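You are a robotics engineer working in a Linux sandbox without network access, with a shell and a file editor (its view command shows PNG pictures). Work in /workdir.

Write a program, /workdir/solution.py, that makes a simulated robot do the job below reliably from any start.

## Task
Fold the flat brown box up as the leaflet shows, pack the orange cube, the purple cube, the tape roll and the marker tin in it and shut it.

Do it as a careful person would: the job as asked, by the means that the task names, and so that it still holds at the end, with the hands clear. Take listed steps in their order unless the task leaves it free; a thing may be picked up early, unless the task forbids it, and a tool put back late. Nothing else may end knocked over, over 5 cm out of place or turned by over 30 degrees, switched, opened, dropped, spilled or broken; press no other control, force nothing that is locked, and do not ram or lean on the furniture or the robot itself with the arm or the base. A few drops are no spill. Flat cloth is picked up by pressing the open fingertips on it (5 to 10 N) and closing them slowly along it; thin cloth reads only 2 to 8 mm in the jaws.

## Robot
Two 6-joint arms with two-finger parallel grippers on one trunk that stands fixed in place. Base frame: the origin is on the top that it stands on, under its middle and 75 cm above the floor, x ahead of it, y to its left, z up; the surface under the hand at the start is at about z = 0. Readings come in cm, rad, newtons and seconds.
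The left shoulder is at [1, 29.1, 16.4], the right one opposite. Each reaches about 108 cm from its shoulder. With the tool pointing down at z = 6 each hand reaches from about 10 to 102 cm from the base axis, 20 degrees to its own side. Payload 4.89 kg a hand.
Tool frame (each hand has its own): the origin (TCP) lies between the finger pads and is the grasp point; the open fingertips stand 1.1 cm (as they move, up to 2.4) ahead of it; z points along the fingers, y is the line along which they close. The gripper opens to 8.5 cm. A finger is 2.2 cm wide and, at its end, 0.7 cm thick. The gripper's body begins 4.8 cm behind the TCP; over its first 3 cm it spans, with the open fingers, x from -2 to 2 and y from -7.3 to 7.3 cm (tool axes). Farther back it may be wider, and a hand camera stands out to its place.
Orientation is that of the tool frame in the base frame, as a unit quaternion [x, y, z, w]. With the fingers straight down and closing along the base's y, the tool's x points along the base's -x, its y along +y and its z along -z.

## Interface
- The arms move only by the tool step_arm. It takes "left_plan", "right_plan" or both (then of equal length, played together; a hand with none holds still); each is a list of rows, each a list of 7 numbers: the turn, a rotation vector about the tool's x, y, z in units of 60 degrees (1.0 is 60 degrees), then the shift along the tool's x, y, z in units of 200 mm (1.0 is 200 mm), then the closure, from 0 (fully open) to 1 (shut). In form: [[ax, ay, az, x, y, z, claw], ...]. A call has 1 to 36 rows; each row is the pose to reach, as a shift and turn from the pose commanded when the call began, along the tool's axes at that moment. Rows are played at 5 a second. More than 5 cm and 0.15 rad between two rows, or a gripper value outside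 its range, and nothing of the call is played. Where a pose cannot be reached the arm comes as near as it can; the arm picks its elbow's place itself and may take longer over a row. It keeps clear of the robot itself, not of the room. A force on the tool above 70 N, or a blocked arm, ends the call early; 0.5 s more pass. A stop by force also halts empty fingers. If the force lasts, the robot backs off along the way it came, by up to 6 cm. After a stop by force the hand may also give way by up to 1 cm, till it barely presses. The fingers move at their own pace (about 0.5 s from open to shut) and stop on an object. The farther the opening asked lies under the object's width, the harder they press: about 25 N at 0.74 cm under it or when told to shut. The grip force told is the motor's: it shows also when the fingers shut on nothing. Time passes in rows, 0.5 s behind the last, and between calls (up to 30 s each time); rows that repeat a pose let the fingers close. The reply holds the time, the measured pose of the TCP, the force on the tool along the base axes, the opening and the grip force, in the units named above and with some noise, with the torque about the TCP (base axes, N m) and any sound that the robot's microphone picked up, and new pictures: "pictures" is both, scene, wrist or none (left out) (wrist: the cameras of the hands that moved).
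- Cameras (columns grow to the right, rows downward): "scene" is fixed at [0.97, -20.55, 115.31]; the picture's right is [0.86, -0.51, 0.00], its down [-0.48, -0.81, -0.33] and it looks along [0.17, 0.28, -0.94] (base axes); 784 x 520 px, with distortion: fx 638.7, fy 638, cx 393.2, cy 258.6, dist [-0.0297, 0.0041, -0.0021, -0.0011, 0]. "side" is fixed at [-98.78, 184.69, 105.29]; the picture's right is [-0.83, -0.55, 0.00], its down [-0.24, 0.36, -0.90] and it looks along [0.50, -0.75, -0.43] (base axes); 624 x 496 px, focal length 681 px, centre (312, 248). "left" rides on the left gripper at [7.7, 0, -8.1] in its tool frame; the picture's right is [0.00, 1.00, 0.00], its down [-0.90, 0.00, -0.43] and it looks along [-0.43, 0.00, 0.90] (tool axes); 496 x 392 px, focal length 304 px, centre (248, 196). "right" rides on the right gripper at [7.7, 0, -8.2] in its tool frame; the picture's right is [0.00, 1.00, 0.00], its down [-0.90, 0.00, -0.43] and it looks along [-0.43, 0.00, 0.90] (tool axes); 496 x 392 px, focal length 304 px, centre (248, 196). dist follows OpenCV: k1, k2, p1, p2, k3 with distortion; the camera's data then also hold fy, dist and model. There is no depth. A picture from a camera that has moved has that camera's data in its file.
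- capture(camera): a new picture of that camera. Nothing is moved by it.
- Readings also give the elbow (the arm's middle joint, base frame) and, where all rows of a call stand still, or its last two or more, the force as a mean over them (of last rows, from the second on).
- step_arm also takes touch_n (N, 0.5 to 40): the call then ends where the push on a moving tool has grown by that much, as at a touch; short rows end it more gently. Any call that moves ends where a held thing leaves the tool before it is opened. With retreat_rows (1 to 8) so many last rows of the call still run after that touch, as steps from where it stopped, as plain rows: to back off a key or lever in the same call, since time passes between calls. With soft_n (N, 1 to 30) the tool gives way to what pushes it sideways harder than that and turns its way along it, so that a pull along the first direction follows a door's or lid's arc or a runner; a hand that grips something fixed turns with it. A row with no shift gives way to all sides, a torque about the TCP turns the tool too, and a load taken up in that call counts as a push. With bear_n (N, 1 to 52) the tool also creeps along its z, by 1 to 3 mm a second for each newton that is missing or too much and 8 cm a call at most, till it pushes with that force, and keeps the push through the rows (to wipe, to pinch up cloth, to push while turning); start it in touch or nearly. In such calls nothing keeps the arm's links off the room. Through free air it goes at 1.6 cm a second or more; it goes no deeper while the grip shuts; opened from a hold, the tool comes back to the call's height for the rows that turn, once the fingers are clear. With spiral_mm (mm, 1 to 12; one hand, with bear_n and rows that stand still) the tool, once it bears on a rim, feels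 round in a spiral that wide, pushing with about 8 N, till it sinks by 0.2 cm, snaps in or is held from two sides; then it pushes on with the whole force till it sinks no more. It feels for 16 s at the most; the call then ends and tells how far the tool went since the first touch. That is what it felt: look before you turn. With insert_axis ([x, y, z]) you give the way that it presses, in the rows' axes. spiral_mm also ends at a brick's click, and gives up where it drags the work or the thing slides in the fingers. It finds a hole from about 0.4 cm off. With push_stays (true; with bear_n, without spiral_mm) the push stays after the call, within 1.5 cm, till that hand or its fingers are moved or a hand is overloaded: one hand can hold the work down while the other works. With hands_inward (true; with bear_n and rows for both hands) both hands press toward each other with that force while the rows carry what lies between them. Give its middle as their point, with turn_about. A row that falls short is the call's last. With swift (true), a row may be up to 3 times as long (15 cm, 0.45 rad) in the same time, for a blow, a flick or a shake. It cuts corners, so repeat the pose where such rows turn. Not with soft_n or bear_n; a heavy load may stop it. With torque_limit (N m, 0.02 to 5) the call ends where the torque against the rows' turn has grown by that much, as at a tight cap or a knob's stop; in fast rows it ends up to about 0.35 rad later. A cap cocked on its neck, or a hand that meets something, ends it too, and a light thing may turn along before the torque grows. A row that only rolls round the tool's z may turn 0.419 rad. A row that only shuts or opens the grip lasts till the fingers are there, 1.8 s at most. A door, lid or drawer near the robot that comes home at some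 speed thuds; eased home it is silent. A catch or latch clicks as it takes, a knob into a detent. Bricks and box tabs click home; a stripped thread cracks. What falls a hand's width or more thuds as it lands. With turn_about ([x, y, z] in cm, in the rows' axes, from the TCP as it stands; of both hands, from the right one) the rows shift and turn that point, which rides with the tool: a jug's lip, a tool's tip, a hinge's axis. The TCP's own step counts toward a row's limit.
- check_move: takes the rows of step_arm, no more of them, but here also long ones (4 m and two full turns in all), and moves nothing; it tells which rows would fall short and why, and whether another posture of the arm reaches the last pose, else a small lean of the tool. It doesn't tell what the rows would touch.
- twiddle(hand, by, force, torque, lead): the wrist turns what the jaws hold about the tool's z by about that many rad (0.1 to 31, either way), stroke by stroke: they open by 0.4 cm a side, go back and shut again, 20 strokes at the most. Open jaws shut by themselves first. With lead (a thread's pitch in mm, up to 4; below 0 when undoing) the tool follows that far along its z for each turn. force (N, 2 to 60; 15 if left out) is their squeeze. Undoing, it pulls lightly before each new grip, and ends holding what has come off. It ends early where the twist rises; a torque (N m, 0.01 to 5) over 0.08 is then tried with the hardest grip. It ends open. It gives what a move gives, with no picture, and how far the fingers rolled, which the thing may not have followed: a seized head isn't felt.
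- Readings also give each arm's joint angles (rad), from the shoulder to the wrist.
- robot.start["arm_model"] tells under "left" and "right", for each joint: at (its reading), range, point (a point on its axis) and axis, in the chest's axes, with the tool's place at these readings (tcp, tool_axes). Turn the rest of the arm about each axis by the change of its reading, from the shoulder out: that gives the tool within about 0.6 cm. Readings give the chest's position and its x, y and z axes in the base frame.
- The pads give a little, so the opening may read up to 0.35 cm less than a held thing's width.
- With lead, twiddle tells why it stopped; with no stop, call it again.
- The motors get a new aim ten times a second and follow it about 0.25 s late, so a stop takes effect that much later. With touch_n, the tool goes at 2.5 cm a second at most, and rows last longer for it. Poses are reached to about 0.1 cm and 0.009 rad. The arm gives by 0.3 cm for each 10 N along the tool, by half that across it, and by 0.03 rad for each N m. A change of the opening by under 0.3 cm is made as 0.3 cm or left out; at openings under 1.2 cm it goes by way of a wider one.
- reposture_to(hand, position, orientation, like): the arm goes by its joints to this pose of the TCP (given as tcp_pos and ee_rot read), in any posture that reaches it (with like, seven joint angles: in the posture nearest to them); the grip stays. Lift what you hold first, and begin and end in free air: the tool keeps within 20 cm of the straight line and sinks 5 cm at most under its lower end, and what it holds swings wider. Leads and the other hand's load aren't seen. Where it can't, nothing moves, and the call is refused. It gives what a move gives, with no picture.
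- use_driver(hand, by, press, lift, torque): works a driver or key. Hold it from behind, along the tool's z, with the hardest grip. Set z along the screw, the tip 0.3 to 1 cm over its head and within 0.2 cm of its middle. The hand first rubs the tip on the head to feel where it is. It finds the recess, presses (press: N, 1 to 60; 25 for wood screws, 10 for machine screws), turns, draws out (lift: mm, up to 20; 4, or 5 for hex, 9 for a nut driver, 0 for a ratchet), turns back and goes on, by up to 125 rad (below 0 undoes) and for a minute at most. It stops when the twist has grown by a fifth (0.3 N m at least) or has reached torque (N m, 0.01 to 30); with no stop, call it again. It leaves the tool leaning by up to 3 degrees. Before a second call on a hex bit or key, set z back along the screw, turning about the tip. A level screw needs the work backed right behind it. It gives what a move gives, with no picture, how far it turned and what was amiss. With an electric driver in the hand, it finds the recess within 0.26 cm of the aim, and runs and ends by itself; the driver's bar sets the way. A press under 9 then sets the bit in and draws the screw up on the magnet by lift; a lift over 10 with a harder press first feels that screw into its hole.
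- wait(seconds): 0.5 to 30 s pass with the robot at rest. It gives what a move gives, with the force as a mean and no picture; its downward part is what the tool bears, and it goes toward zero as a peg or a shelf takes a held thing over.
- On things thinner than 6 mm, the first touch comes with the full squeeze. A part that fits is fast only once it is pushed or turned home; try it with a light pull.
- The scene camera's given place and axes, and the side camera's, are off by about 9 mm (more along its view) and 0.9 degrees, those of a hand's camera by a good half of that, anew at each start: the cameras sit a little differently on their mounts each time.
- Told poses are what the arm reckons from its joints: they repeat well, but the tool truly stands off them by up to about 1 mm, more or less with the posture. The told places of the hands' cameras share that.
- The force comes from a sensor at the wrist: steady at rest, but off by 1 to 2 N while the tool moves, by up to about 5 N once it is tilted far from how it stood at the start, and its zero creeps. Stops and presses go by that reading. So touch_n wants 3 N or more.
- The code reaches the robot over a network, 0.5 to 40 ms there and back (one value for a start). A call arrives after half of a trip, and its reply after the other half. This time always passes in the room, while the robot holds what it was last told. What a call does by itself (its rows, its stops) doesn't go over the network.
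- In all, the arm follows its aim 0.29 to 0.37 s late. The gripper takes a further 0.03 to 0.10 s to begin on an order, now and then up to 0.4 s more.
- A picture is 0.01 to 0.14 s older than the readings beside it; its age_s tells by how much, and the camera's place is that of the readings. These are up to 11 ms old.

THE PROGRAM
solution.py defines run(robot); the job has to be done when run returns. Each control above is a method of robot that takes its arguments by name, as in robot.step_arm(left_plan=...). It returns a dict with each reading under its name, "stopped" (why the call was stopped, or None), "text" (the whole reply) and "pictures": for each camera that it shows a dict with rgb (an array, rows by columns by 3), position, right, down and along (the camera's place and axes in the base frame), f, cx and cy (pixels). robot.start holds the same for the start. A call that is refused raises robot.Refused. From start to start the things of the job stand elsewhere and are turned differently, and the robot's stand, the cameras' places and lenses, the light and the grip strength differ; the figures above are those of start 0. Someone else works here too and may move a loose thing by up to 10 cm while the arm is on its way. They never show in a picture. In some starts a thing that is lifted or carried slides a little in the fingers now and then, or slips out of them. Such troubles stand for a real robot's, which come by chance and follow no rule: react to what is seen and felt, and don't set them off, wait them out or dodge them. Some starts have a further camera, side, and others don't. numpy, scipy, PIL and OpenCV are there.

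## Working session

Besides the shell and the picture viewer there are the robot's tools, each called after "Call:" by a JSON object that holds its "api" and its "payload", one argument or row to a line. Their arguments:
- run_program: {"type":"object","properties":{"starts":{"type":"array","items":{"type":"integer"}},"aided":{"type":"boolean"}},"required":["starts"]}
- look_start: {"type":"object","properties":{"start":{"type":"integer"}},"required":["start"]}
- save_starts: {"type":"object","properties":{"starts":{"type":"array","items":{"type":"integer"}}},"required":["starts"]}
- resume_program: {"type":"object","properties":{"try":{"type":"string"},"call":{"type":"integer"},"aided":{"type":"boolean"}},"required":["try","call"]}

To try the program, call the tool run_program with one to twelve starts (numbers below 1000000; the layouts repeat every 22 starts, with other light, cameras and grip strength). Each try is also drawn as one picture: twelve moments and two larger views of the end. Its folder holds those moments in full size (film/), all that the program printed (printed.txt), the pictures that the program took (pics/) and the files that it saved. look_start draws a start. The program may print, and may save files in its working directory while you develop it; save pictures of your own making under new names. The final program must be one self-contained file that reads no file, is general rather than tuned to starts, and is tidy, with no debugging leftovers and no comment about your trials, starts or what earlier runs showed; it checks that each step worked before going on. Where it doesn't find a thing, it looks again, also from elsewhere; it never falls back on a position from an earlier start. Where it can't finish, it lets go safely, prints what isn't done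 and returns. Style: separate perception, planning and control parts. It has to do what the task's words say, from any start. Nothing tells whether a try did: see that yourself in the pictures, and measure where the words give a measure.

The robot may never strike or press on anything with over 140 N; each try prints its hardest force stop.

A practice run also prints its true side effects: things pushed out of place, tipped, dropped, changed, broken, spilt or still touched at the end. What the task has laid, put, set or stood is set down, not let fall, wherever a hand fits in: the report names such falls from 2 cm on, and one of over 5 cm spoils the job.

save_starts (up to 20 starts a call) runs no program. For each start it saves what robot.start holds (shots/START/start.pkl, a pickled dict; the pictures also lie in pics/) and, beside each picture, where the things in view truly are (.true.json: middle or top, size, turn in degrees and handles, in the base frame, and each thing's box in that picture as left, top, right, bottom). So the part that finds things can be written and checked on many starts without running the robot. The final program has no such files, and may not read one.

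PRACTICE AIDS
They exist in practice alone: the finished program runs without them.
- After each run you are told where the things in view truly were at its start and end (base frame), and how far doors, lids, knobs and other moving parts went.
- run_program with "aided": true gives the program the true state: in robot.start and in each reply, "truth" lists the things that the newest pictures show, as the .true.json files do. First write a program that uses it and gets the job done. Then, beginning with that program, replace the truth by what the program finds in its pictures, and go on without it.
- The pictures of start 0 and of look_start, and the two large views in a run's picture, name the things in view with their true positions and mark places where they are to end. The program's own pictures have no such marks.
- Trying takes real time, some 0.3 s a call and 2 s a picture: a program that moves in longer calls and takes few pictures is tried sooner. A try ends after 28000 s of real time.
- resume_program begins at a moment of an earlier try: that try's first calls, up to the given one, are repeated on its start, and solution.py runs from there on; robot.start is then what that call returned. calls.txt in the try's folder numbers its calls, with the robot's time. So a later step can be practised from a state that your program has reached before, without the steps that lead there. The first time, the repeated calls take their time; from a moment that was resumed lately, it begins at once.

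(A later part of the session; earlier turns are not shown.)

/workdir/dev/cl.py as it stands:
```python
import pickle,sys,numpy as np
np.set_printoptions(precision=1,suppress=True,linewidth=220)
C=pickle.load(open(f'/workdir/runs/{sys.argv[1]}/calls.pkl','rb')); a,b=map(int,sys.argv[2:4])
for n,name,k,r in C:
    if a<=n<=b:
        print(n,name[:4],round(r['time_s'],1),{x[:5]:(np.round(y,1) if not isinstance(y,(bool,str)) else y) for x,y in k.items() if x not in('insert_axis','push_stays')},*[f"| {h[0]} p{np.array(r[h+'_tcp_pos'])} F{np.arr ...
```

```bash
cd /workdir && sed -n '/^slack/,$p' runs/110_start59/debug.txt | cut -c1-260
```

```text
slack left wing
   grip? left 0 [1.  0.  0.2] -1.3 -0.8
  move to [ 6. 15.] 75.0 for right wing 1.0
   confirm 1.0 1.0 13.5 0.07 0.0
      T confirm_box err=(-0.1, 0.4, 0, 0)
   view left 0.72 0
   fit 1.0 0.99 141.5 {}
     = find_box True call 327 log 58 ([6.0, 14.9], 75)
      T find_box err=(-0.0, 0.2, 0, 0)
plan right wing left 1.1 0.2 off 0 z [ 0.2 -0.2 -1. ] t 772
   confirm 0.95 0.99 92.0 0.21 0.5
      T confirm_box err=(-0.2, 0.3, -1, 0)
   press [-5.3 -8.9 40.5] [-1.9 -4.5 39.4] [-0.01 -0.01  0.  ]
   pin [ 0.  -3.   0.7] [ 0.   0.4 -0.9] [-1.9 -4.5 39.4]
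   bears False [-0.  -0.6 -1.2]
   on [-0.  30.3 -0.5] F [-0.5  3.5  3.8] w 6.48 call 341
      T on err=(-0.4, 0.3, -1, 0) flap=84.5 lid=-9.8
   ridden [ 0.   3.3 17. ] F [-0.7  1.   2.3] w 6.44 call 343
      T ridden err=(-0.4, 0.3, -1, 0) flap=54.9 lid=110.9
   press [ 1.5  0.6 27.1] [ 2.   0.9 23.8] [-0.01  0.    0.01]
   grip 0.94 6.7
   grip 0.86 16.5
   pull 0.0 [-7.9  2.9  3. ] 1.19
   pull 0.25 [-7.9 -0.3 -3.2] 1.19
   back up [-0.   9.7 20.3] F [-2.1  6.9 -4.5] w 1.19 call 361
      T back up err=(-0.3, 0.5, -1, 1) flap=170.1 inner=92.7 lid=-4.7 rim=86.4
   held [ 0.  17.  18.3] F [ 0.1 -0.2  2.1] w 0.83 call 365
      T held err=(-0.3, -0.0, 0, 0) flap=172.0 lid=28.4
  move to [12. 17.] -100.0 for right wing 2.4
wing right wing 2.4 1.5 t 892
       10 1.3 0.83 3.4       22 2.9 0.94 6.3       33 6.9 1.08 6.1       44 10.5 1.19 6.5       56 13.4 1.19 8.3       72 9.3 1.12 7.2       90 3.8 0.94 5.9       108 1.4 0.83 6.1       155 0.0 0.83 8.6   wing [ 6.2 14.6 18.6] F [ 6.6 -5.1  0.2] w 0.0 call 382
      T wing LBE=85.6 RBE=85.6 Rwing=148.5 back=44.4 err=(0.3, -0.0, 1, 1) lid=30.5
   deeper True 0.83 3.9
   wing push 4.0
   wing [ 6.1 14.9 18.5] F [ 2.6 -3.2  0. ] w 0.0 call 385
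      T wing err=(0.3, -0.4, -1, 1) lid=32.1
  move to [10. 21.] -165.0 for left wing 1.6
wing left wing 1.6 0.7 t 946
       10 1.3 0.83 4.8       22 2.9 0.94 7.0       33 6.9 1.15 8.1       44 12.3 1.15 6.1       56 12.3 1.15 6.7       72 8.5 1.01 7.9       90 2.3 0.83 7.3       108 0.0 0.83 7.5   KEY 401 right hand out of reach, approached as far as the arm can row 4 (row 4
STOP out of reach [ 0.93 -0.08  1.97  1.58  1.5   1.22] [0.81 0.42 1.44 1.2  1.14 2.65]
RETRY the right hand did not reach its pose
   view left 0.8 0
   fit 0.96 0.97 112.5 {'back': 52, 'lid': 9, 'flap': 104}
     = find_box True call 407 log 67 ([8.8, 19.9], -167)
      T find_box Lwing=60.6 Rwing=86.9 err=(0.2, -0.0, 0, 0) flap=104.1 lid=20.6
  move to [11. 16.] -105.0 for left wing 2.3
   confirm 0.56 0.96 40.0 0.4 0.1
     = confirm_box False call 411 log 68 ([8.8, 19.9], -167)
      T confirm_box err=(0.2, -0.0, 0, 0)
   view left 0.78 0
   fit 0.98 0.96 105.5 {'back': 51, 'lid': 11}
     = find_box True call 413 log 69 ([8.8, 19.9], -167)
      T find_box err=(0.2, -0.0, 0, 0)
  move to [11. 16.] -105.0 for left wing 2.3
   confirm 0.94 0.97 35.0 0.44 0.3
      T confirm_box err=(0.6, -0.2, 0, 0)
   view right 0.76 0
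   fit 0.84 0.96 103.5 {'back': 45, 'lid': 32}
     = find_box True call 422 log 71 ([10.7, 16.1], -106)
      T find_box back=42.0 err=(0.1, -0.5, -1, 0) lid=19.0
plan left wing right 2.3 1.7 off 0 z [ 0.  -0.3 -0.9] t 1040
   confirm 0.94 0.97 133.5 0.53 0.4
      T confirm_box err=(0.0, 0.0, 0, 0)
   press [ 0.7  8.3 40.8] [-0.3  4.3 39.8] [0.   0.01 0.  ]
   pin [ 0.1 -3.   0.4] [-0.1  0.1 -1. ] [-0.3  4.3 39.8]
   bears False [ 0.   -0.6  -0.15]
   on [-0.  14.3 21.1] F [-0.9  0.7  1. ] w 6.41 call 435
      T on err=(0.0, 0.0, 0, 0)
   ridden [-0.   9.7 23.5] F [-1.5  0.   0.9] w 6.41 call 437
      T ridden err=(-0.1, 0.0, 0, 0)
   press [ 0.8  0.7 26.2] [ 0.7  0.5 26.2] [0.   0.01 0.  ]
   grip 0.0 22.9
RETRY the lid is not between the fingers
   view right 0.24 2
   fit 0.96 0.94 103.0 {'back': 51, 'lid': 4, 'flap': 104}
     = find_box True call 457 log 76 ([10.8, 15.9], -106)
      T find_box err=(0.2, -0.3, -1, 0) lid=17.2
  move to [10. 17.] -115.0 for left wing 2.3
   confirm 1.0 0.98 32.5 0.42 0.0
      T confirm_box back=35.6 err=(0.6, -0.3, -1, 0)
   view right 0.77 0
   fit 0.99 0.97 97.0 {'back': 46, 'lid': 13}
     = find_box True call 467 log 78 ([9.7, 16.9], -115)
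      T find_box err=(0.1, -0.5, 0, 0)
plan left wing right 2.3 1.7 off 0 z [ 0.  -0.2 -1. ] t 1136
   confirm 0.93 0.97 107.5 0.06 0.1
      T confirm_box err=(0.0, -0.5, 0, 0)
   press [-2.5  9.6 40.2] [-0.8  4.2 41.5] [0. 0. 0.]
   pin [ 5.  -4.   0.3] [ 0.  0. -1.] [-0.8  4.2 41.5]
   bears False [ 0.   -0.6  -0.15]
   on [ 0.  19.4 18.9] F [-0.   0.5  3.6] w 6.44 call 480
      T on err=(-0.0, -0.6, 0, 0) lid=61.1
   ridden [-0.   9.  23.8] F [-1.9  0.1  1.4] w 6.41 call 482
      T ridden RBE=79.7 back=19.8 err=(-0.0, -0.6, 0, 0)
   press [-2.1 -2.4 24.9] [ 0.4 -0.1 24.9] [0. 0. 0.]
   grip 0.0 24.5
RETRY the lid is not between the fingers
   view right 0.75 0
   fit 0.96 0.96 83.5 {'back': 21, 'lid': 26, 'flap': 104}
     = find_box True call 500 log 83 ([9.8, 16.9], -115)
      T find_box LBE=82.3 err=(0.2, -0.5, 0, 0)
RETRY there is no place with room for the left wing
   view right 0.81 0
   fit 0.96 0.97 97.5 {'back': 22, 'lid': 23, 'flap': 104}
     = find_box True call 503 log 84 ([9.8, 16.9], -115)
      T find_box err=(0.1, -0.5, 0, 0)
RETRY there is no place with room for the left wing
   view right 0.82 0
   fit 0.96 0.96 96.5 {'back': 23, 'lid': 21, 'flap': 104}
     = find_box True call 506 log 85 ([9.8, 16.9], -115)
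      T find_box err=(0.1, -0.5, 0, 0)
Stopped, because left wing: there is no place with room for the left wing. Not done: fold its lid; pack the goods; shut the box
real 1854.9436149597168
```

```bash
cd /workdir && cat src/60_folder.py | sed -n 1,420p
```

```text
# ======================================================================================
# Control: getting the hands and the box into place
# ======================================================================================
PARKING = np.array([[pan, lift, elbow, lift + elbow, np.pi / 2, 0.0] for pan in np.arange(-1.8, 1.5, 0.2)
                    for lift, elbow in ((-0.3, 1.75), (-0.5, 1.7), (0.1, 1.3))])


class Bench:
    """The two hands at the box. Points and orientations are given in the box's frame."""

    def __init__(self, arms, scene, eyes):
        self.arms, self.scene, self.eyes = arms, scene, eyes

    def tip(self, hand):
        return apply(np.linalg.inv(self.scene.box), self.arms.tip(hand))

    def unfolded(self, names, least=70):
        return [name for name in names if self.scene.angles[name] < least]

    def direction(self, v):
        return self.scene.box[:3, :3] @ v

    def trace(self, hand, points, R, claw=1.0, finger=0, step=0.8, settle=0, **options):
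        """Takes the fingertips through points."""
        claws = np.broadcast_to(claw, len(points))
        poses = [self.scene.box @ at_tip(p, R, c, finger) for p, c in zip(points, claws)]
        return self.arms.follow(hand, poses, claws, step, settle, **options)

    def release(self, hand):
        if self.arms.pressing[hand]:
            self.arms.withdraw(hand, 7 * Z)

    def step_aside(self, hand, busy, places=()):
        """Parks a hand clear of `busy`, the balls of the other arm's coming poses, and of the box's coming places."""
        arms = self.arms
        self.release(hand)
        parking = np.vstack([arms.joints(hand), PARKING])
        parking[:, 5] = np.clip(parking[0, 5], -2.0, 2.0)
        balls = balls_of(hand, parking, arms.claw[hand])
        rooms = [ball_gaps(balls, GUARD, each, GUARD) for each in [*np.reshape(busy, (-1, len(RADII), 3)), arms.balls(other(hand))]]
        rooms += [clearance(replace(self.scene, box=box), hand, parking, arms.claw[hand]) for box in [self.scene.box, *places]]
        room, effort = np.min(rooms, 0), np.abs(parking - parking[0])[:, :3].sum(1)
        for i in np.argsort(effort - 2 * np.minimum(room, 4))[:6]:
            if room[i] > 0 and (i == 0 or arms.travel(self.scene, hand, parking[i], arms.claw[hand])):
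                return
        raise Failed(f"the {hand} arm has no free way to step aside")

    def bring(self, hand, goal, claw, later=(), places=()):
        """Takes a hand to a pose in the base frame. The other arm makes room for it, for its `later` poses,
        and for the box in the `places` that it is to pass."""
        arms = self.arms
        self.release(hand)
        busy = balls_of(hand, joints_for(hand, np.array([goal, *later])), claw)
        crowded = len(places) or ball_gaps(busy, GUARD, arms.balls(other(hand)), GUARD).min() < 1.0
        if not crowded and arms.travel(self.scene, hand, goal, claw):
            return
        self.step_aside(other(hand), busy, places)
        if not arms.travel(self.scene, hand, goal, claw):
            passing = balls_of(hand, joint_line(arms.joints(hand), joints_for(hand, goal), 0.3), claw)
            self.step_aside(other(hand), np.concatenate([busy, passing]), places)
            self.reach(hand, goal, claw)

    def reach(self, hand, goal, claw=1.0):
        """Takes a hand to a pose in the base frame while the other stays where it is."""
        if not self.arms.travel(self.scene, hand, goal, claw):
            raise Failed(f"the {hand} hand has no free way to its work")

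    def bring_both(self, plan, claw):
        goals = {plan.hand: (self.scene.box @ plan.work[0], claw), other(plan.hand): (self.scene.box @ plan.helps[0][0], 1.0)}
        apart = lambda hand: ball_gaps(balls_of(hand, joints_for(hand, goals[hand][0]), 1.0), GUARD, self.arms.balls(other(hand)), GUARD)
        for first in sorted(HANDS, key=apart, reverse=True):
            self.bring(first, *goals[first])
            if self.arms.travel(self.scene, other(first), *goals[other(first)]):
                return
        raise Failed("the hands have no free way to their work")

    def back_off(self):
        """After a mishap: sets down what is carried, lets go of the box and lifts both hands."""
        arms = self.arms
        for hand in HANDS:
            self.release(hand)
        for hand in HANDS:
            if arms.carrying[hand]:
                arms.carrying[hand] = False
                if arms.width(hand) > 1.5:
                    arms.feel(hand, -arms.tip(hand)[2] * Z, step=0.4)
            if arms.width(hand) > 0.12 and (arms.squeeze(hand) > 3 or arms.width(hand) < 3):
                arms.grip(hand, claw_for(max(arms.width(hand) + 2.0, 5.0)))
            if arms.tip(hand)[2] < 26:
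                arms.withdraw(hand, 7 * Z)

    def view(self, points, distances, hands=HANDS, elsewhere=False, shapes=()):
        """Takes one hand's camera to where it has a good view of the points; returns that hand.
        If it is to look from `elsewhere`, the hand has to turn well away from how it stands."""
        arms = self.arms
        for hand in HANDS:
            self.release(hand)
        for attempt in range(3):
            views = []
            for hand in (hand for hand in hands if not arms.carrying[hand]):
                found = plan_views(self.scene, hand, arms.joints(hand), arms.claw[hand], arms.balls(other(hand)),
                                   points, distances, shapes)
                views += [view for view in found if not elsewhere or gap(view[2], arms.pose(hand))[1] > 1.3][:3]
            for merit, hand, goal in sorted(views, key=lambda view: -view[0]):
                if (merit > 0.45 or attempt == 2) and arms.travel(self.scene, hand, goal, arms.claw[hand]):
                    print('   view', hand, round(merit, 2), attempt)
                    return hand
            nearest = sorted(HANDS, key=lambda hand: np.linalg.norm((arms.tip(hand) - points.mean(0))[:2]))[attempt == 0]
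            with suppress(Failed):
                self.step_aside(nearest, [np.linspace(points.mean(0), points.mean(0) + 60 * Z, len(RADII))])
        raise Failed("no hand gets a view")

    def inspect(self, *outcomes):
        """Looks at the box, and updates where it lies and which of these sets of crease angles it shows."""
        angles, sights = self.scene.angles, []
        outcomes = outcomes or [{name: angles[name] for name in ("back", "lid") if slope(angles) > 10}]
        points = [box_points(angles)[::6]] + [apply(panel_frame(name, angles), edge_points(PANELS[name].outline, 1.5, 0))
                                              for outcome in outcomes[:1] for name in outcome]
        for attempt in range(4):
            hand = self.view(apply(self.scene.box, np.concatenate(points)), (34, 42, 50)[attempt // 2:],
                             elsewhere=attempt > 0, shapes=[{**angles, **outcome} for outcome in outcomes])
            sights = sights[-1:] + [self.eyes.look(hand)]
            if self.eyes.find_box(sights, outcomes, (14, 14, 48) if attempt < 2 else (24, 24, 180)):
                return
        raise Failed("the box is not seen as it should be")

    def pin(self, hand, keys, force=40.0):
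        """Presses the box down with the shut fingers, from the first key pose at the second."""
        target = self.scene.box @ keys[1]
        self.arms.follow(hand, [shifted(target, 0.8 * Z)], step=1.5)
        if not self.arms.feel(hand, -1.6 * Z):
            raise Failed("there is nothing to press on")
        self.arms.press(hand, force)
        print('   pin', self.tip(hand).round(1), keys[1][:3, 2].round(1), self.arms.force(hand))

    def slide(self, way):
        """Slides the box along a way, as far as one grip takes it."""
        arms, scene = self.arms, self.scene
        for hand, keys, claw, count in plan_slides(scene, way):
            poses = way[:count] @ keys[1]
            with suppress(Failed):
                self.bring(hand, scene.box @ keys[0], claw, poses[::-3], way[:count][::-2])
                break
        else:
            raise Failed("no hand can slide the box")
        if not self.eyes.confirm_box([hand]):
            return
        if claw:
            arms.follow(hand, [scene.box @ keys[1]], step=1.5)
            arms.follow(hand, [arms.aim[hand]] * 3, [claw_for(1.4), claw_for(0.9), 1.0], settle=1)
            if arms.width(hand) < 0.12:
                arms.withdraw(hand, 7 * Z)
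                raise Failed("the wall is not between the fingers")
            if arms.follow(hand, [*poses[2::2], poses[-1]], step=2.5, settle=1, touch_n=12.0):
                print('   BUMP', arms.force(hand))
                count = 1 + np.argmin([gap(T, arms.pose(hand))[0] + 15 * gap(T, arms.pose(hand))[1] for T in poses])
            arms.grip(hand, claw)
        else:
            self.drag(hand, way[:count], keys[1])
        scene.box = way[count - 1]
        arms.withdraw(hand, 7 * Z)

    def drag(self, hand, way, grip):
        """Drags the flat blank by friction; the fingers slip a little, so they go farther than it should."""
        arms = self.arms
        arms.follow(hand, [shifted(self.scene.box @ grip, 0.8 * Z)], step=1.5)
        if not arms.feel(hand, -1.6 * Z):
            raise Failed("there is nothing to press on")
        arms.shift(hand, -0.45 * Z, settle=2)
        sunk = (arms.aim[hand] - way[0] @ grip)[2, 3] * Z
        arms.follow(hand, shifted(way[1:] @ grip, sunk), step=1.5, settle=2)

    def tow(self, way, hand, hold):
        """Takes the box along a way by the lid that a hand holds."""
        self.step_aside(other(hand), balls_of(hand, joints_for(hand, way[::3] @ hold), 1.0), way[::3])
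        self.arms.follow(hand, way[1:] @ hold, step=1.2, settle=2)
        self.scene.box = way[-1]

    def make_room(self, strokes_for, holding=None):
        """Moves the box, if need be, to where one of the strokes has room. Returns the plan."""
        scene, goal = self.scene, None
        for attempt in range(10):
            strokes, table = strokes_for(), Table(scene, holding)
            fitting = [stroke for stroke in strokes if table.room_at(scene.box[None], stroke.points)[0] > (-1.2 if holding else -0.3)]
            plans = [plan_stroke(scene, stroke) for stroke in fitting]
            plan = max(filter(None, plans), key=lambda plan: plan.score, default=None)
            if plan is not None and plan.score > 1.0:
                return plan
            table.explore()
            if goal is None or not np.isfinite(table.effort[goal[1]]) or table.is_near(goal[1]):
                goal = table.best_of(strokes)
            if goal is None and (plan is None or plan.room < 0):
                raise Failed(f"there is no place with room for the {strokes[0].name}")
            if goal is None or plan and plan.room > min(0.2, goal[2].room - 0.3) and plan.score > goal[2].score - 0.5 - attempt / 10:
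                return plan
            print('  move to', table.place(goal[1])[:2, 3], yaw_of(table.place(goal[1])).round(), 'for', goal[2].stroke.name, round(goal[2].room, 1))
            if holding:
                self.tow(table.way_to(goal[1]), *holding)
            else:
                self.slide(table.way_to(goal[1]))
                self.inspect()
        raise Failed("the box does not come to a place with room to work")

    def take_up(self, strokes_for, claw=1.0):
        """Makes room for one of the strokes and brings both hands there. Returns the plan."""
        for _ in range(4):
            plan = self.make_room(strokes_for)
            print('plan', plan.stroke.name, plan.hand, round(plan.room, 1), round(plan.score, 1), 'off', plan.offset, 'z', plan.work[0][:3, 2].round(1), 't', round(self.arms.reply['time_s']))
            self.bring_both(plan, claw)
            if self.eyes.confirm_box(HANDS):
                return plan
            self.inspect()
        raise Failed("the box does not stay where it was seen")


# ======================================================================================
# Control: the folds
# ======================================================================================
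class Folder(Bench):
    """Carries out the planned strokes."""

    def find_edge(self, hand, R, flap, offset, deg):
        """Feels for the edge of a flap that stands at about this angle, and returns the angle that it has.
        A flap that is a little off the table meets the fingers' thicker part, so they try again higher up."""
        arms, inward = self.arms, self.direction(-flap.outward)
        edge = flap_point(flap, offset, *flap.length * heading(deg)[:2])
        self.trace(hand, [edge * [1, 1, 0] + 1.6 * flap.outward + 0.6 * Z], R, step=2.0, settle=3)
        zero, beyond = arms.force(hand), lambda: (self.tip(hand) - edge) @ flap.outward
        on_table = arms.feel(hand, -1.2 * Z)
        if self.tip(hand)[2] > 0.26:
            raise Failed("the card's edge is not where it was seen")
        if edge[2] > 0.3 or not on_table:
            arms.shift(hand, (edge[2] - np.interp(deg, [8, 14], [0.25, 0.9]) - self.tip(hand)[2]) * Z)
        while arms.feel(hand, (beyond() + 0.1) * inward, 6.0) and beyond() > FINGER + 0.24 and deg < 10:
            arms.follow(hand, [shifted(arms.aim[hand], by - 0.3 * inward) for by in (0 * Z, 0.25 * Z)], settle=1)
            deg += np.degrees(0.3 / flap.length)
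            print('   higher', self.tip(hand).round(2), deg)
        arms.shift(hand, 0.1 * inward - 0.03 * Z, settle=2)
        while beyond() > -0.3:
            push = arms.force(hand) - zero
            missing = 14.5 - deg / 5 + push @ inward + 0.6 * max(push[2], 0)
            print('   edge', self.tip(hand).round(2), (self.scene.box[:3, :3].T @ push).round(1))
            if missing < 1.0:
                return deg
            arms.shift(hand, min(0.025 * missing + 0.03, 0.2) * inward, settle=2)
        raise Failed("the card's edge is not where it was seen")

    def fold_flap(self, plan, hold):
        """Bears on a flap's edge, so that friction takes it along, folds it over and holds it while the crease sets."""
        hand, name, R = plan.hand, plan.stroke.name, plan.work[0][:3, :3]
        flap, peak, start = FLAPS[name], PEAKS[name.split()[-1]], max(self.scene.angles[name], 0.0)
        self.pin(other(hand), plan.helps[0], 47.0)
        if start > 30:
            edge = flap_point(flap, plan.offset, *flap.length * heading(start)[:2]) + FINGER * flap.outward - 0.9 * Z
            self.trace(hand, [edge + 2.0 * flap.outward], R, step=2.0)
        else:
            start = self.find_edge(hand, R, flap, plan.offset, start)
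            edge = apply(np.linalg.inv(self.scene.box) @ self.arms.aim[hand], [0, 0, tip_ahead(1.0)])
        swept = [(flap.length - 0.45) * (heading(deg) - heading(start)) for deg in np.arange(start, 101, 5)]
        point = lambda deg: pressing_point(flap, plan.offset, deg)
        self.trace(hand, [edge + out * flap.outward + up * Z for out, up, _ in swept]
                   + [point(deg) for deg in np.linspace(100, peak, 7)], R)
        self.arms.wait(hold)
        self.eyes.check(self.scene, 'peak', hand)
        clear = flap_point(flap, plan.offset, 4.0 if name == "inner" else 3.0, flap.length - 1.0)
        self.trace(hand, [point(deg) for deg in (peak - 20, 100)] + [clear, clear + 5 * Z], R, step=1.5)
        self.scene.angles[name] = 0.55 * peak

    def fold_ear(self, plan):
        hand, name, R = plan.hand, plan.stroke.name, plan.work[0][:3, :3]
        self.pin(other(hand), plan.helps[0])
        path = ear_path(name, self.scene.angles, R, 16)
        self.trace(hand, path[:1], R, step=2.0, settle=1)
        if self.trace(hand, path[1:], R, touch_n=12.0):
            raise Failed("the ear is caught")
        self.arms.wait(2.5)
        self.scene.angles[name] = 84
        self.eyes.check(self.scene, 'peak', hand)
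        self.trace(hand, [*path[-2:7:-1], path[8] + 6 * Z], R, step=1.5)

    def raise_front(self, plan):
        """Bends the inner wall up, takes it between the fingers and pulls the front wall up by it."""
        hand, R = plan.hand, plan.work[0][:3, :3]
        self.fold_flap(plan, 0.5)
        self.arms.press(other(hand), 25.0)
        self.trace(hand, [(0, -16.2, 9), (0, -16.2, 2.3)], R, 0.25, step=2.0)
        self.trace(hand, [(0, -15.55, 2.3)], R, 1.0, step=0.15, settle=2)
        self.eyes.check(self.scene, 'pinched', hand)
        if self.arms.width(hand) < 0.12:
            raise Failed("the inner wall is not between the fingers")
        arc = [(0, -9.9 - 5.65 * cos, 2.3 + 5.65 * sin) for cos, sin, _ in map(heading, np.linspace(0, 91, 14))]
        self.trace(hand, arc, R)
        self.arms.wait(2.0)
        self.trace(hand, [(0, -11.0, 7.8), (0, -12.5, 8), (0, -12.5, 13)], R, [1.0, 0.1, 0.1], step=1.0)
        self.scene.angles.update(front=47, inner=23)

    def roll_inner(self, plan):
        """Pushes the inner wall over the ears, pinches it to the front wall and presses its tabs home."""
        arms, hand, helper, x, R = self.arms, plan.hand, other(plan.hand), plan.offset, plan.work[0][:3, :3]
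        clicks = arms.clicks
        self.pin(helper, plan.helps[0])
        self.trace(hand, [(x, -17, 7.5)], R, step=2.0)
        arc = [(x, -10.2 + 3.4 * sin - 0.5 * cos, 5.6 + 3.0 * cos + 0.3 * sin) for cos, sin, _ in map(heading, range(15, 96, 10))]
        self.trace(hand, [(x, -12, 8), (x, -10.7, 8.4), *arc], R)
        self.eyes.check(self.scene, 'arc', hand)
        inside, wide = int(np.sign(R[1, 1])), claw_for(5.0)
        self.trace(hand, [(x, -6.2, 6.3)] * 8, R, np.linspace(1, wide, 8), inside)
        self.trace(hand, [(x, -5.6, 4.0), (x, -5.6, 2.0)], R, wide, inside, step=0.4)
        self.eyes.check(self.scene, 'down', hand)
        pinch = lambda widths: self.trace(hand, [(x, -10.1 + max(w, 0.95) / 2, 2.0) for w in widths], R,
                                          [claw_for(w) for w in widths], step=0.2, settle=3)
        pinch((3.5, 2.5, 1.8))
        self.eyes.check(self.scene, 'pinch', hand)
        self.release(helper)
        for width in (1.3, 1.0, 0.7, 0.0):
            pinch((width,))
        self.eyes.check(self.scene, 'pinched', hand)
        self.scene.angles.update(front=90, rim=90, inner=90)
        self.latch(hand, shifted(plan.helps[1], [0, 0.2, 0.3]), clicks + 2)
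        arms.grip(hand, claw_for(3.0))
        arms.withdraw(hand, 9 * Z)

    def latch(self, pincher, keys, clicks):
        """Presses on the rim while the pinch is eased and renewed, until the tabs have clicked and the rim is level."""
        arms, hand = self.arms, other(pincher)
        self.reach(hand, self.scene.box @ keys[0])
        for _ in range(3):
            self.pin(hand, keys, 46.0)
            for width in (1.3, 1.0, 0.0) * 3:
                arms.grip(pincher, claw_for(width))
            self.eyes.check(self.scene, 'ratchet', hand)
            astray = max(RIM_Y - self.tip(hand)[1], 0.0)
            self.release(hand)
            if arms.clicks >= clicks and astray < 0.3:
                return
            keys = shifted(keys, 0.4 * astray * Y)

    def ride(self, plan):
        """Bears on the lid's far edge with the inside of the rear finger and so swings the lid up.
        Returns the hand's orientation without the lean that the ride adds."""
        arms, hand, box = self.arms, plan.hand, self.scene.box
        points, leans = riding_way(self.scene.angles)
        R = turn(X, leans[0]) @ plan.work[0][:3, :3]
        poses = np.array([box @ riding_pose(R, point + plan.offset * X, lean) for point, lean in zip(points, leans)])
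        self.pin(other(hand), plan.helps[0])
        arms.follow(hand, [box @ plan.work[1]], step=2.0, settle=1)
        if not arms.feel(hand, -0.7 * Z):
            droop = np.interp(apply(box, points[0])[0], [TABLE_REAR - 20, TABLE_REAR - 9], [1.0, -0.05])
            arms.shift(hand, -droop * Z)
        arms.shift(hand, self.direction(-2.0 * Y), step=0.5, settle=1)
        t=arms.feel(hand, self.direction(-1.6 * Y), 5.0); print('   bears',t,box[:3,:3].T@(arms.aim[hand]-poses[0])[:3,3])
        found = (arms.aim[hand] - poses[0])[:3, 3] + self.direction(-0.05 * Y)
        self.eyes.check(self.scene, 'on', hand)
        fading = np.clip(np.linspace(1.5, -1.5, len(poses)), 0, 1)[:, None]
        arms.follow(hand, shifted(poses, fading * found), step=1.5, settle=2)
        self.eyes.check(self.scene, 'ridden', hand)
        return R

    def take_lid(self, hand, poses):
        """Squeezes the flap to the upright lid, which folds it, and takes hold of both."""
        arms = self.arms
        for goal, (*_, width) in zip(poses, SQUEEZING):
            arms.follow(hand, [self.scene.box @ goal], claw_for(width), step=0.4, settle=2)
            if arms.width(hand) > width + 0.7:
                raise Failed("the flap does not fold between the fingers")
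        for _ in range(3):
            arms.grip(hand, 1.0)
            print('   grip', arms.width(hand), arms.squeeze(hand))
            if arms.squeeze(hand) > 10:
                break
            arms.grip(hand, claw_for(1.3))
        self.check_lid(hand)

    def check_lid(self, holder):
        if not 0.45 < self.arms.width(holder) < 1.6:
            raise Failed("the lid is not between the fingers")

    def grip_height(self, hand, R, x):
        """How far above its usual place the hand holds the lid. A lid that a raised back wall bears gives way
        as the fingers slide down it, so it is pushed on until the wall lies on the table."""
        if not stands_up(self.scene.angles):
            return 0.0
        usual = self.scene.box @ raising_pose(R, x, 0)
        self.arms.follow(hand, [shifted(usual, -0.5 * Z)], step=0.2, touch_n=12.0)
        print('   height', (self.arms.pose(hand) - usual)[:3, 3], self.arms.force(hand))
        return (self.arms.pose(hand) - usual)[2, 3] + 0.1

    def raise_back(self, hand, R, x, higher):
        """Stands the back wall up by the held lid, pulls both straight and keeps them so while their creases set.
        Returns by how much the fingers have slid up the lid."""
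        arms, squeeze = self.arms, self.arms.squeeze(hand)
        poses = shifted([self.scene.box @ raising_pose(R, x, back, squeeze) for back in range(4, 83, 6)], higher * Z)
        arms.follow(hand, poses, step=0.3, settle=2)
        pulled = 0.0
        while pulled < 1.4 and arms.force(hand)[2] > -4.0:
            print('   pull', pulled, arms.force(hand), arms.width(hand))
            arms.shift(hand, 0.25 * Z, settle=2)
            pulled += 0.25
        arms.wait(8.0)
        self.eyes.check(self.scene, 'back up', hand)
        slid = max(pulled - 0.4, 0.0)
        arms.follow(hand, shifted(poses[-4:-3], slid * Z), step=0.7)
        return slid

    def fold_back_and_wings(self, plan):
        """Takes hold of the lid, stands the back wall up by it, and holds it while the other hand folds its wings."""
        arms, scene, hand = self.arms, self.scene, plan.hand
        R = self.ride(plan)
        try:
            arms.press(other(hand), 25.0)
            self.take_lid(hand, squeezing_poses(R, plan.offset, scene.angles))
            higher = self.grip_height(hand, R, plan.offset)
            higher += self.raise_back(hand, R, plan.offset, higher)
            hold = shifted(plan.work[-1], higher * HELD_AXES @ Z)
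            arms.follow(hand, [scene.box @ hold], step=0.7, settle=1)
            scene.angles.update(HELD)
            self.release(other(hand))
            self.eyes.check(self.scene, 'held', hand)
            for _ in range(4):
                self.check_lid(hand)
```

```bash
cd /workdir && sed -n 421,549p src/60_folder.py; grep -n "KEY" runs/110_start*/debug.txt | cut -c1-330; python3 dev/cl.py 110_start59 397 403 | cut -c1-230
```

```text
                strokes = [wing_stroke(name, scene.angles, hand, hold) for name in self.unfolded(WINGS, 45)]
                if strokes:
                    self.fold_wing(self.make_room(lambda: strokes, (hand, hold)))
        finally:
            scene.angles.update(LET_GO)
            arms.follow(hand, [arms.aim[hand]] * 4, [claw_for(width) for width in (2.0, 3.5, 5.0, 7.0)], settle=3)
            arms.withdraw(hand, 7 * Z)

    def fold_wing(self, plan):
        """Folds a wing of the held lid. The push twists the lid in its grip and pries that open,
        so the holding hand turns against it by as much as its opening tells."""
        arms, holder, name, keys = self.arms, plan.hand, plan.stroke.name, plan.helps[0]
        hand, sign, R = other(holder), SIGN[name.split()[0]], keys[0][:3, :3]
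        print('wing', name, round(plan.room, 1), round(plan.score, 1), 't', round(self.arms.reply['time_s']))
        held, width, firm = arms.aim[holder], arms.width(holder), name != self.scene.slack_wing
        peak = PEAKS["wing" if firm else "slack wing"]
        point, pivot, twist = lambda deg: wing_point(sign, R, deg), arms.tip(holder), 0.0
        self.reach(hand, self.scene.box @ keys[0])
        self.check_lid(holder)
        self.trace(hand, [point(-25)], R, step=1.5, settle=3)
        zero, stages, up = arms.force(hand), (-25, 10, 22, 33, 44, 56, 72, 90, 108, peak), self.direction(HELD_AXES @ Z)
        for start, end in zip(stages, stages[1:]):
            shares = np.minimum(np.arange(1, (end - start) // 6 + 4) / ((end - start) // 6 + 1), 1)
            pried = np.degrees(np.clip(arms.width(holder) - width, 0, 0.7) / 2.2)
            wanted = np.interp(end, [0, 30, 56, 90], [0, pried + 4.0, pried + 4.0, 0.5 * pried])
            arms.play(hand, [(self.scene.box @ at_tip(point(start + share * (end - start)), R), 1.0) for share in shares],
                      [(hinge(pivot, up, sign * (twist + share * (wanted - twist))) @ held, 1.0) for share in shares])
            twist = wanted
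            print('      ', end, round(twist, 1), arms.width(holder), np.linalg.norm(arms.force(hand) - zero).round(1), end='')
        arms.follow(holder, [held], step=0.5, settle=1)
        if firm:
            self.eyes.check(self.scene, 'wing', hand)
            t=arms.feel(hand, self.direction(HELD_AXES @ [-0.3 * sign, 0.7, 0]), 9.0); print('   deeper',t,arms.width(holder),np.linalg.norm(arms.force(hand) - zero).round(1))
        arms.wait(14.0 if firm else 5.0)
        folded = np.linalg.norm(arms.force(hand) - zero) > 2.4 and arms.width(holder) < width + 0.25
        print('   wing push', np.linalg.norm(arms.force(hand) - zero).round(1)); self.eyes.check(self.scene, 'wing', hand)
        self.scene.angles[name] = (FIRM_WING if firm else SLACK_WING) * folded
        way_back = np.array([*map(point, np.linspace(peak - 15, 30, 8))])
        self.trace(hand, way_back + (not folded) * 2.5 * HELD_AXES @ Z, R, step=1.5)

    def push_lid(self, hand, way):
        for poses in np.split(way, range(5, len(way), 5)):
            if self.arms.follow(hand, self.scene.box @ poses, step=0.8, touch_n=15.0):
                raise Failed("the lid is caught")
            self.eyes.check(self.scene, 'push', hand)

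    def shut(self, plan):
        """Pushes the lid up and over from behind, tucks its slack wing in and presses it down."""
        arms, hand, helper, x, R = self.arms, plan.hand, other(plan.hand), plan.offset, plan.work[0][:3, :3]
        self.pin(helper, plan.helps[0], 35.0)
        self.push_lid(hand, standing_way(R, x, self.scene.angles))
        arms.wait(5.0)
        self.push_lid(hand, shutting_way(R, x, TUCKING))
        self.scene.angles.update(back=87, lid=60)
        self.release(helper)
        above, fence = self.scene.box @ plan.helps[1]
        self.reach(helper, above)
        arms.follow(helper, [fence], step=1.5)
        self.push_lid(hand, shutting_way(R, x, SHUTTING))
        arms.feel(hand, -0.9 * Z, 5.0)
        arms.wait(6.0)
        self.eyes.check(self.scene, 'shut', hand)
        arms.withdraw(hand, 7 * Z)
        arms.withdraw(helper, self.direction([0, -2, 7]))
        arms.wait(10.0)


# ======================================================================================
# Control: the packing
# ======================================================================================
class Packer(Bench):
    """Carries the goods into the box."""

    def take(self, plan):
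        """Takes a good up where it is seen from just above."""
        arms, scene, hand, name = self.arms, self.scene, plan.hand, plan.stroke.name
        width, planned = GOODS[name].width, scene.goods[name]
        self.bring(hand, plan.offset[0], claw_for(width + 2.5), scene.box @ plan.work)
        if not self.eyes.find_good([self.eyes.look(hand)], name, planned, 1.5) or gap(planned, scene.goods[name])[1] > 0.3:
            raise Failed(f"the {name} is no longer where it was seen")
        grasp = scene.goods[name] @ np.linalg.inv(planned) @ plan.offset[1]
        arms.follow(hand, [shifted(grasp, 4.5 * Z)], step=1.5)
        if arms.follow(hand, [grasp], step=0.45, settle=1, touch_n=8.0):
            raise Failed(f"the fingers do not pass the {name}")
        arms.grip(hand, 1.0)
        print('   took', name, arms.width(hand), arms.squeeze(hand), arms.force(hand))
        if abs(arms.width(hand) - width) > 0.7:
            arms.grip(hand, claw_for(width + 2.5))
            raise Failed(f"the {name} is not between the fingers")
        scene.forget(name)
        arms.carrying[hand] = True
        arms.shift(hand, 9 * Z, step=1.5)

    def put(self, plan):
        """Sets the held good down in the box."""
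        arms, scene, hand, name = self.arms, self.scene, plan.hand, plan.stroke.name
        width = GOODS[name].width
        self.bring(hand, scene.box @ plan.work[0], 1.0)
        if not self.eyes.confirm_box([hand]):
            self.inspect()
            self.bring(hand, scene.box @ plan.work[0], 1.0)
        if abs(arms.width(hand) - width) > 0.7:
            raise Failed(f"the {name} slipped out of the fingers")
        arms.follow(hand, [scene.box @ shifted(plan.work[1], 2.0 * Z)], step=1.5, settle=1)
        arms.feel(hand, -2.6 * Z, 4.0, 0.2)
        print('   put', name, self.tip(hand), arms.width(hand), arms.force(hand))
        arms.carrying[hand] = False
        arms.grip(hand, claw_for(width + 1.2))
        spot = planar(*arms.tip(hand)[:2], 0)
        arms.withdraw(hand, 9 * Z)
        if not self.eyes.find_good([self.eyes.look(hand)], name, spot, 5):
            raise Failed(f"the {name} is not where it was set down")

    def search(self, name, near):
        """Looks for a good near a pose, then in the box and on the tray, then all over the table."""
        self.scene.forget(name)
        wide = [planar(x, y, 0) for y in (0, -30, 30, -60, 60) for x in (15, 42)]
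        for k, place in enumerate([near, self.scene.box, self.scene.tray, near, *wide]):
            with suppress(Failed):
                hand = self.view(apply(place, ring(11.0, 2.0, 12)), (28, 36), elsewhere=k == 3)
                if self.eyes.find_good([self.eyes.look(hand)], name, place, 20):
                    return
        raise Failed(f"the {name} is nowhere to be seen")

    def count_goods(self):
        """Makes sure that all goods lie in the box."""
        sight = self.eyes.look(self.view(apply(self.scene.box, ring(9.0, 2.0, 12, True)), (28, 36)))
        for name in [name for name in GOODS if not self.eyes.find_good([sight], name, self.scene.box, 11)]:
            self.search(name, self.scene.box)
runs/110_start56/debug.txt:171:   KEY 283 heard click, click
runs/110_start58/debug.txt:145:   KEY 245 heard click, click
runs/110_start58/debug.txt:212:   KEY 368 heard thud
runs/110_start59/debug.txt:169:   KEY 276 heard click, click
runs/110_start59/debug.txt:236:       10 1.3 0.83 4.8       22 2.9 0.94 7.0       33 6.9 1.15 8.1       44 12.3 1.15 6.1       56 12.3 1.15 6.7       72 8.5 1.01 7.9       90 2.3 0.83 7.3       108 0.0 0.83 7.5   KEY 401 right hand out of reach, approached as far as the arm can row 4 (row 4: the arm would meet the other arm; sho
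runs/110_start62/debug.txt:139:   KEY 241 heard click, click
runs/110_start67/debug.txt:152:   KEY 248 heard click, click
runs/110_start69/debug.txt:153:   KEY 254 heard click, click
runs/110_start70/debug.txt:152:   KEY 257 heard click, click
runs/110_start75/debug.txt:175:   KEY 286 heard click, click
runs/110_start76/debug.txt:139:   KEY 235 heard click, click
runs/110_start82/debug.txt:137:   KEY 237 heard click, click
runs/110_start83/debug.txt:143:   KEY 238 heard click, click
runs/110_start87/debug.txt:137:   KEY 232 heard click, click
397 step 972.5 {} | l p[15.4  4.3 20.4] F[-4.3  4.   1.4] w1.15 g30.7 | r p[26.7 10.  20.1] F[ 5.2 -1.   1. ] w0.0 g24.4  
398 step 974.1 {} | l p[15.4  4.2 20.5] F[-5.1  3.   2.2] w1.01 g30.8 | r p[25.9 10.  20.2] F[ 6.8 -0.2  0.1] w0.0 g25.3  
399 step 975.9 {} | l p[15.3  4.1 20.4] F[-4.8 -0.2  1.5] w0.83 g26.7 | r p[25.1 10.  20.2] F[7.3 2.9 1.5] w0.0 g25.1  
400 step 977.7 {} | l p[15.3  4.1 20.4] F[-6.  -0.6  0.9] w0.83 g26.2 | r p[24.1 10.  20.3] F[7.5 4.  1.7] w0.0 g24.9  
401 step 979.1 {} | l p[15.3  4.1 20.4] F[-3.4 -1.5 -0.2] w0.83 g26.4 | r p[22.9 10.1 20.5] F[4.8 4.3 2.5] w0.0 g25.3  
402 step 981.9 {} | l p[15.5  4.1 20.4] F[ 0.8  0.3 -0.6] w6.98 g0.1 | r p[22.8 10.  20.4] F[0.8 2.9 3. ] w0.0 g24.6  
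403 step 983.4 {} | l p[15.4  4.  27.3] F[ 1.2 -0.1 -0.6] w6.98 g0.1 | r p[22.8 10.  20.4] F[0.6 2.9 2.6] w0.0 g25.0  
```

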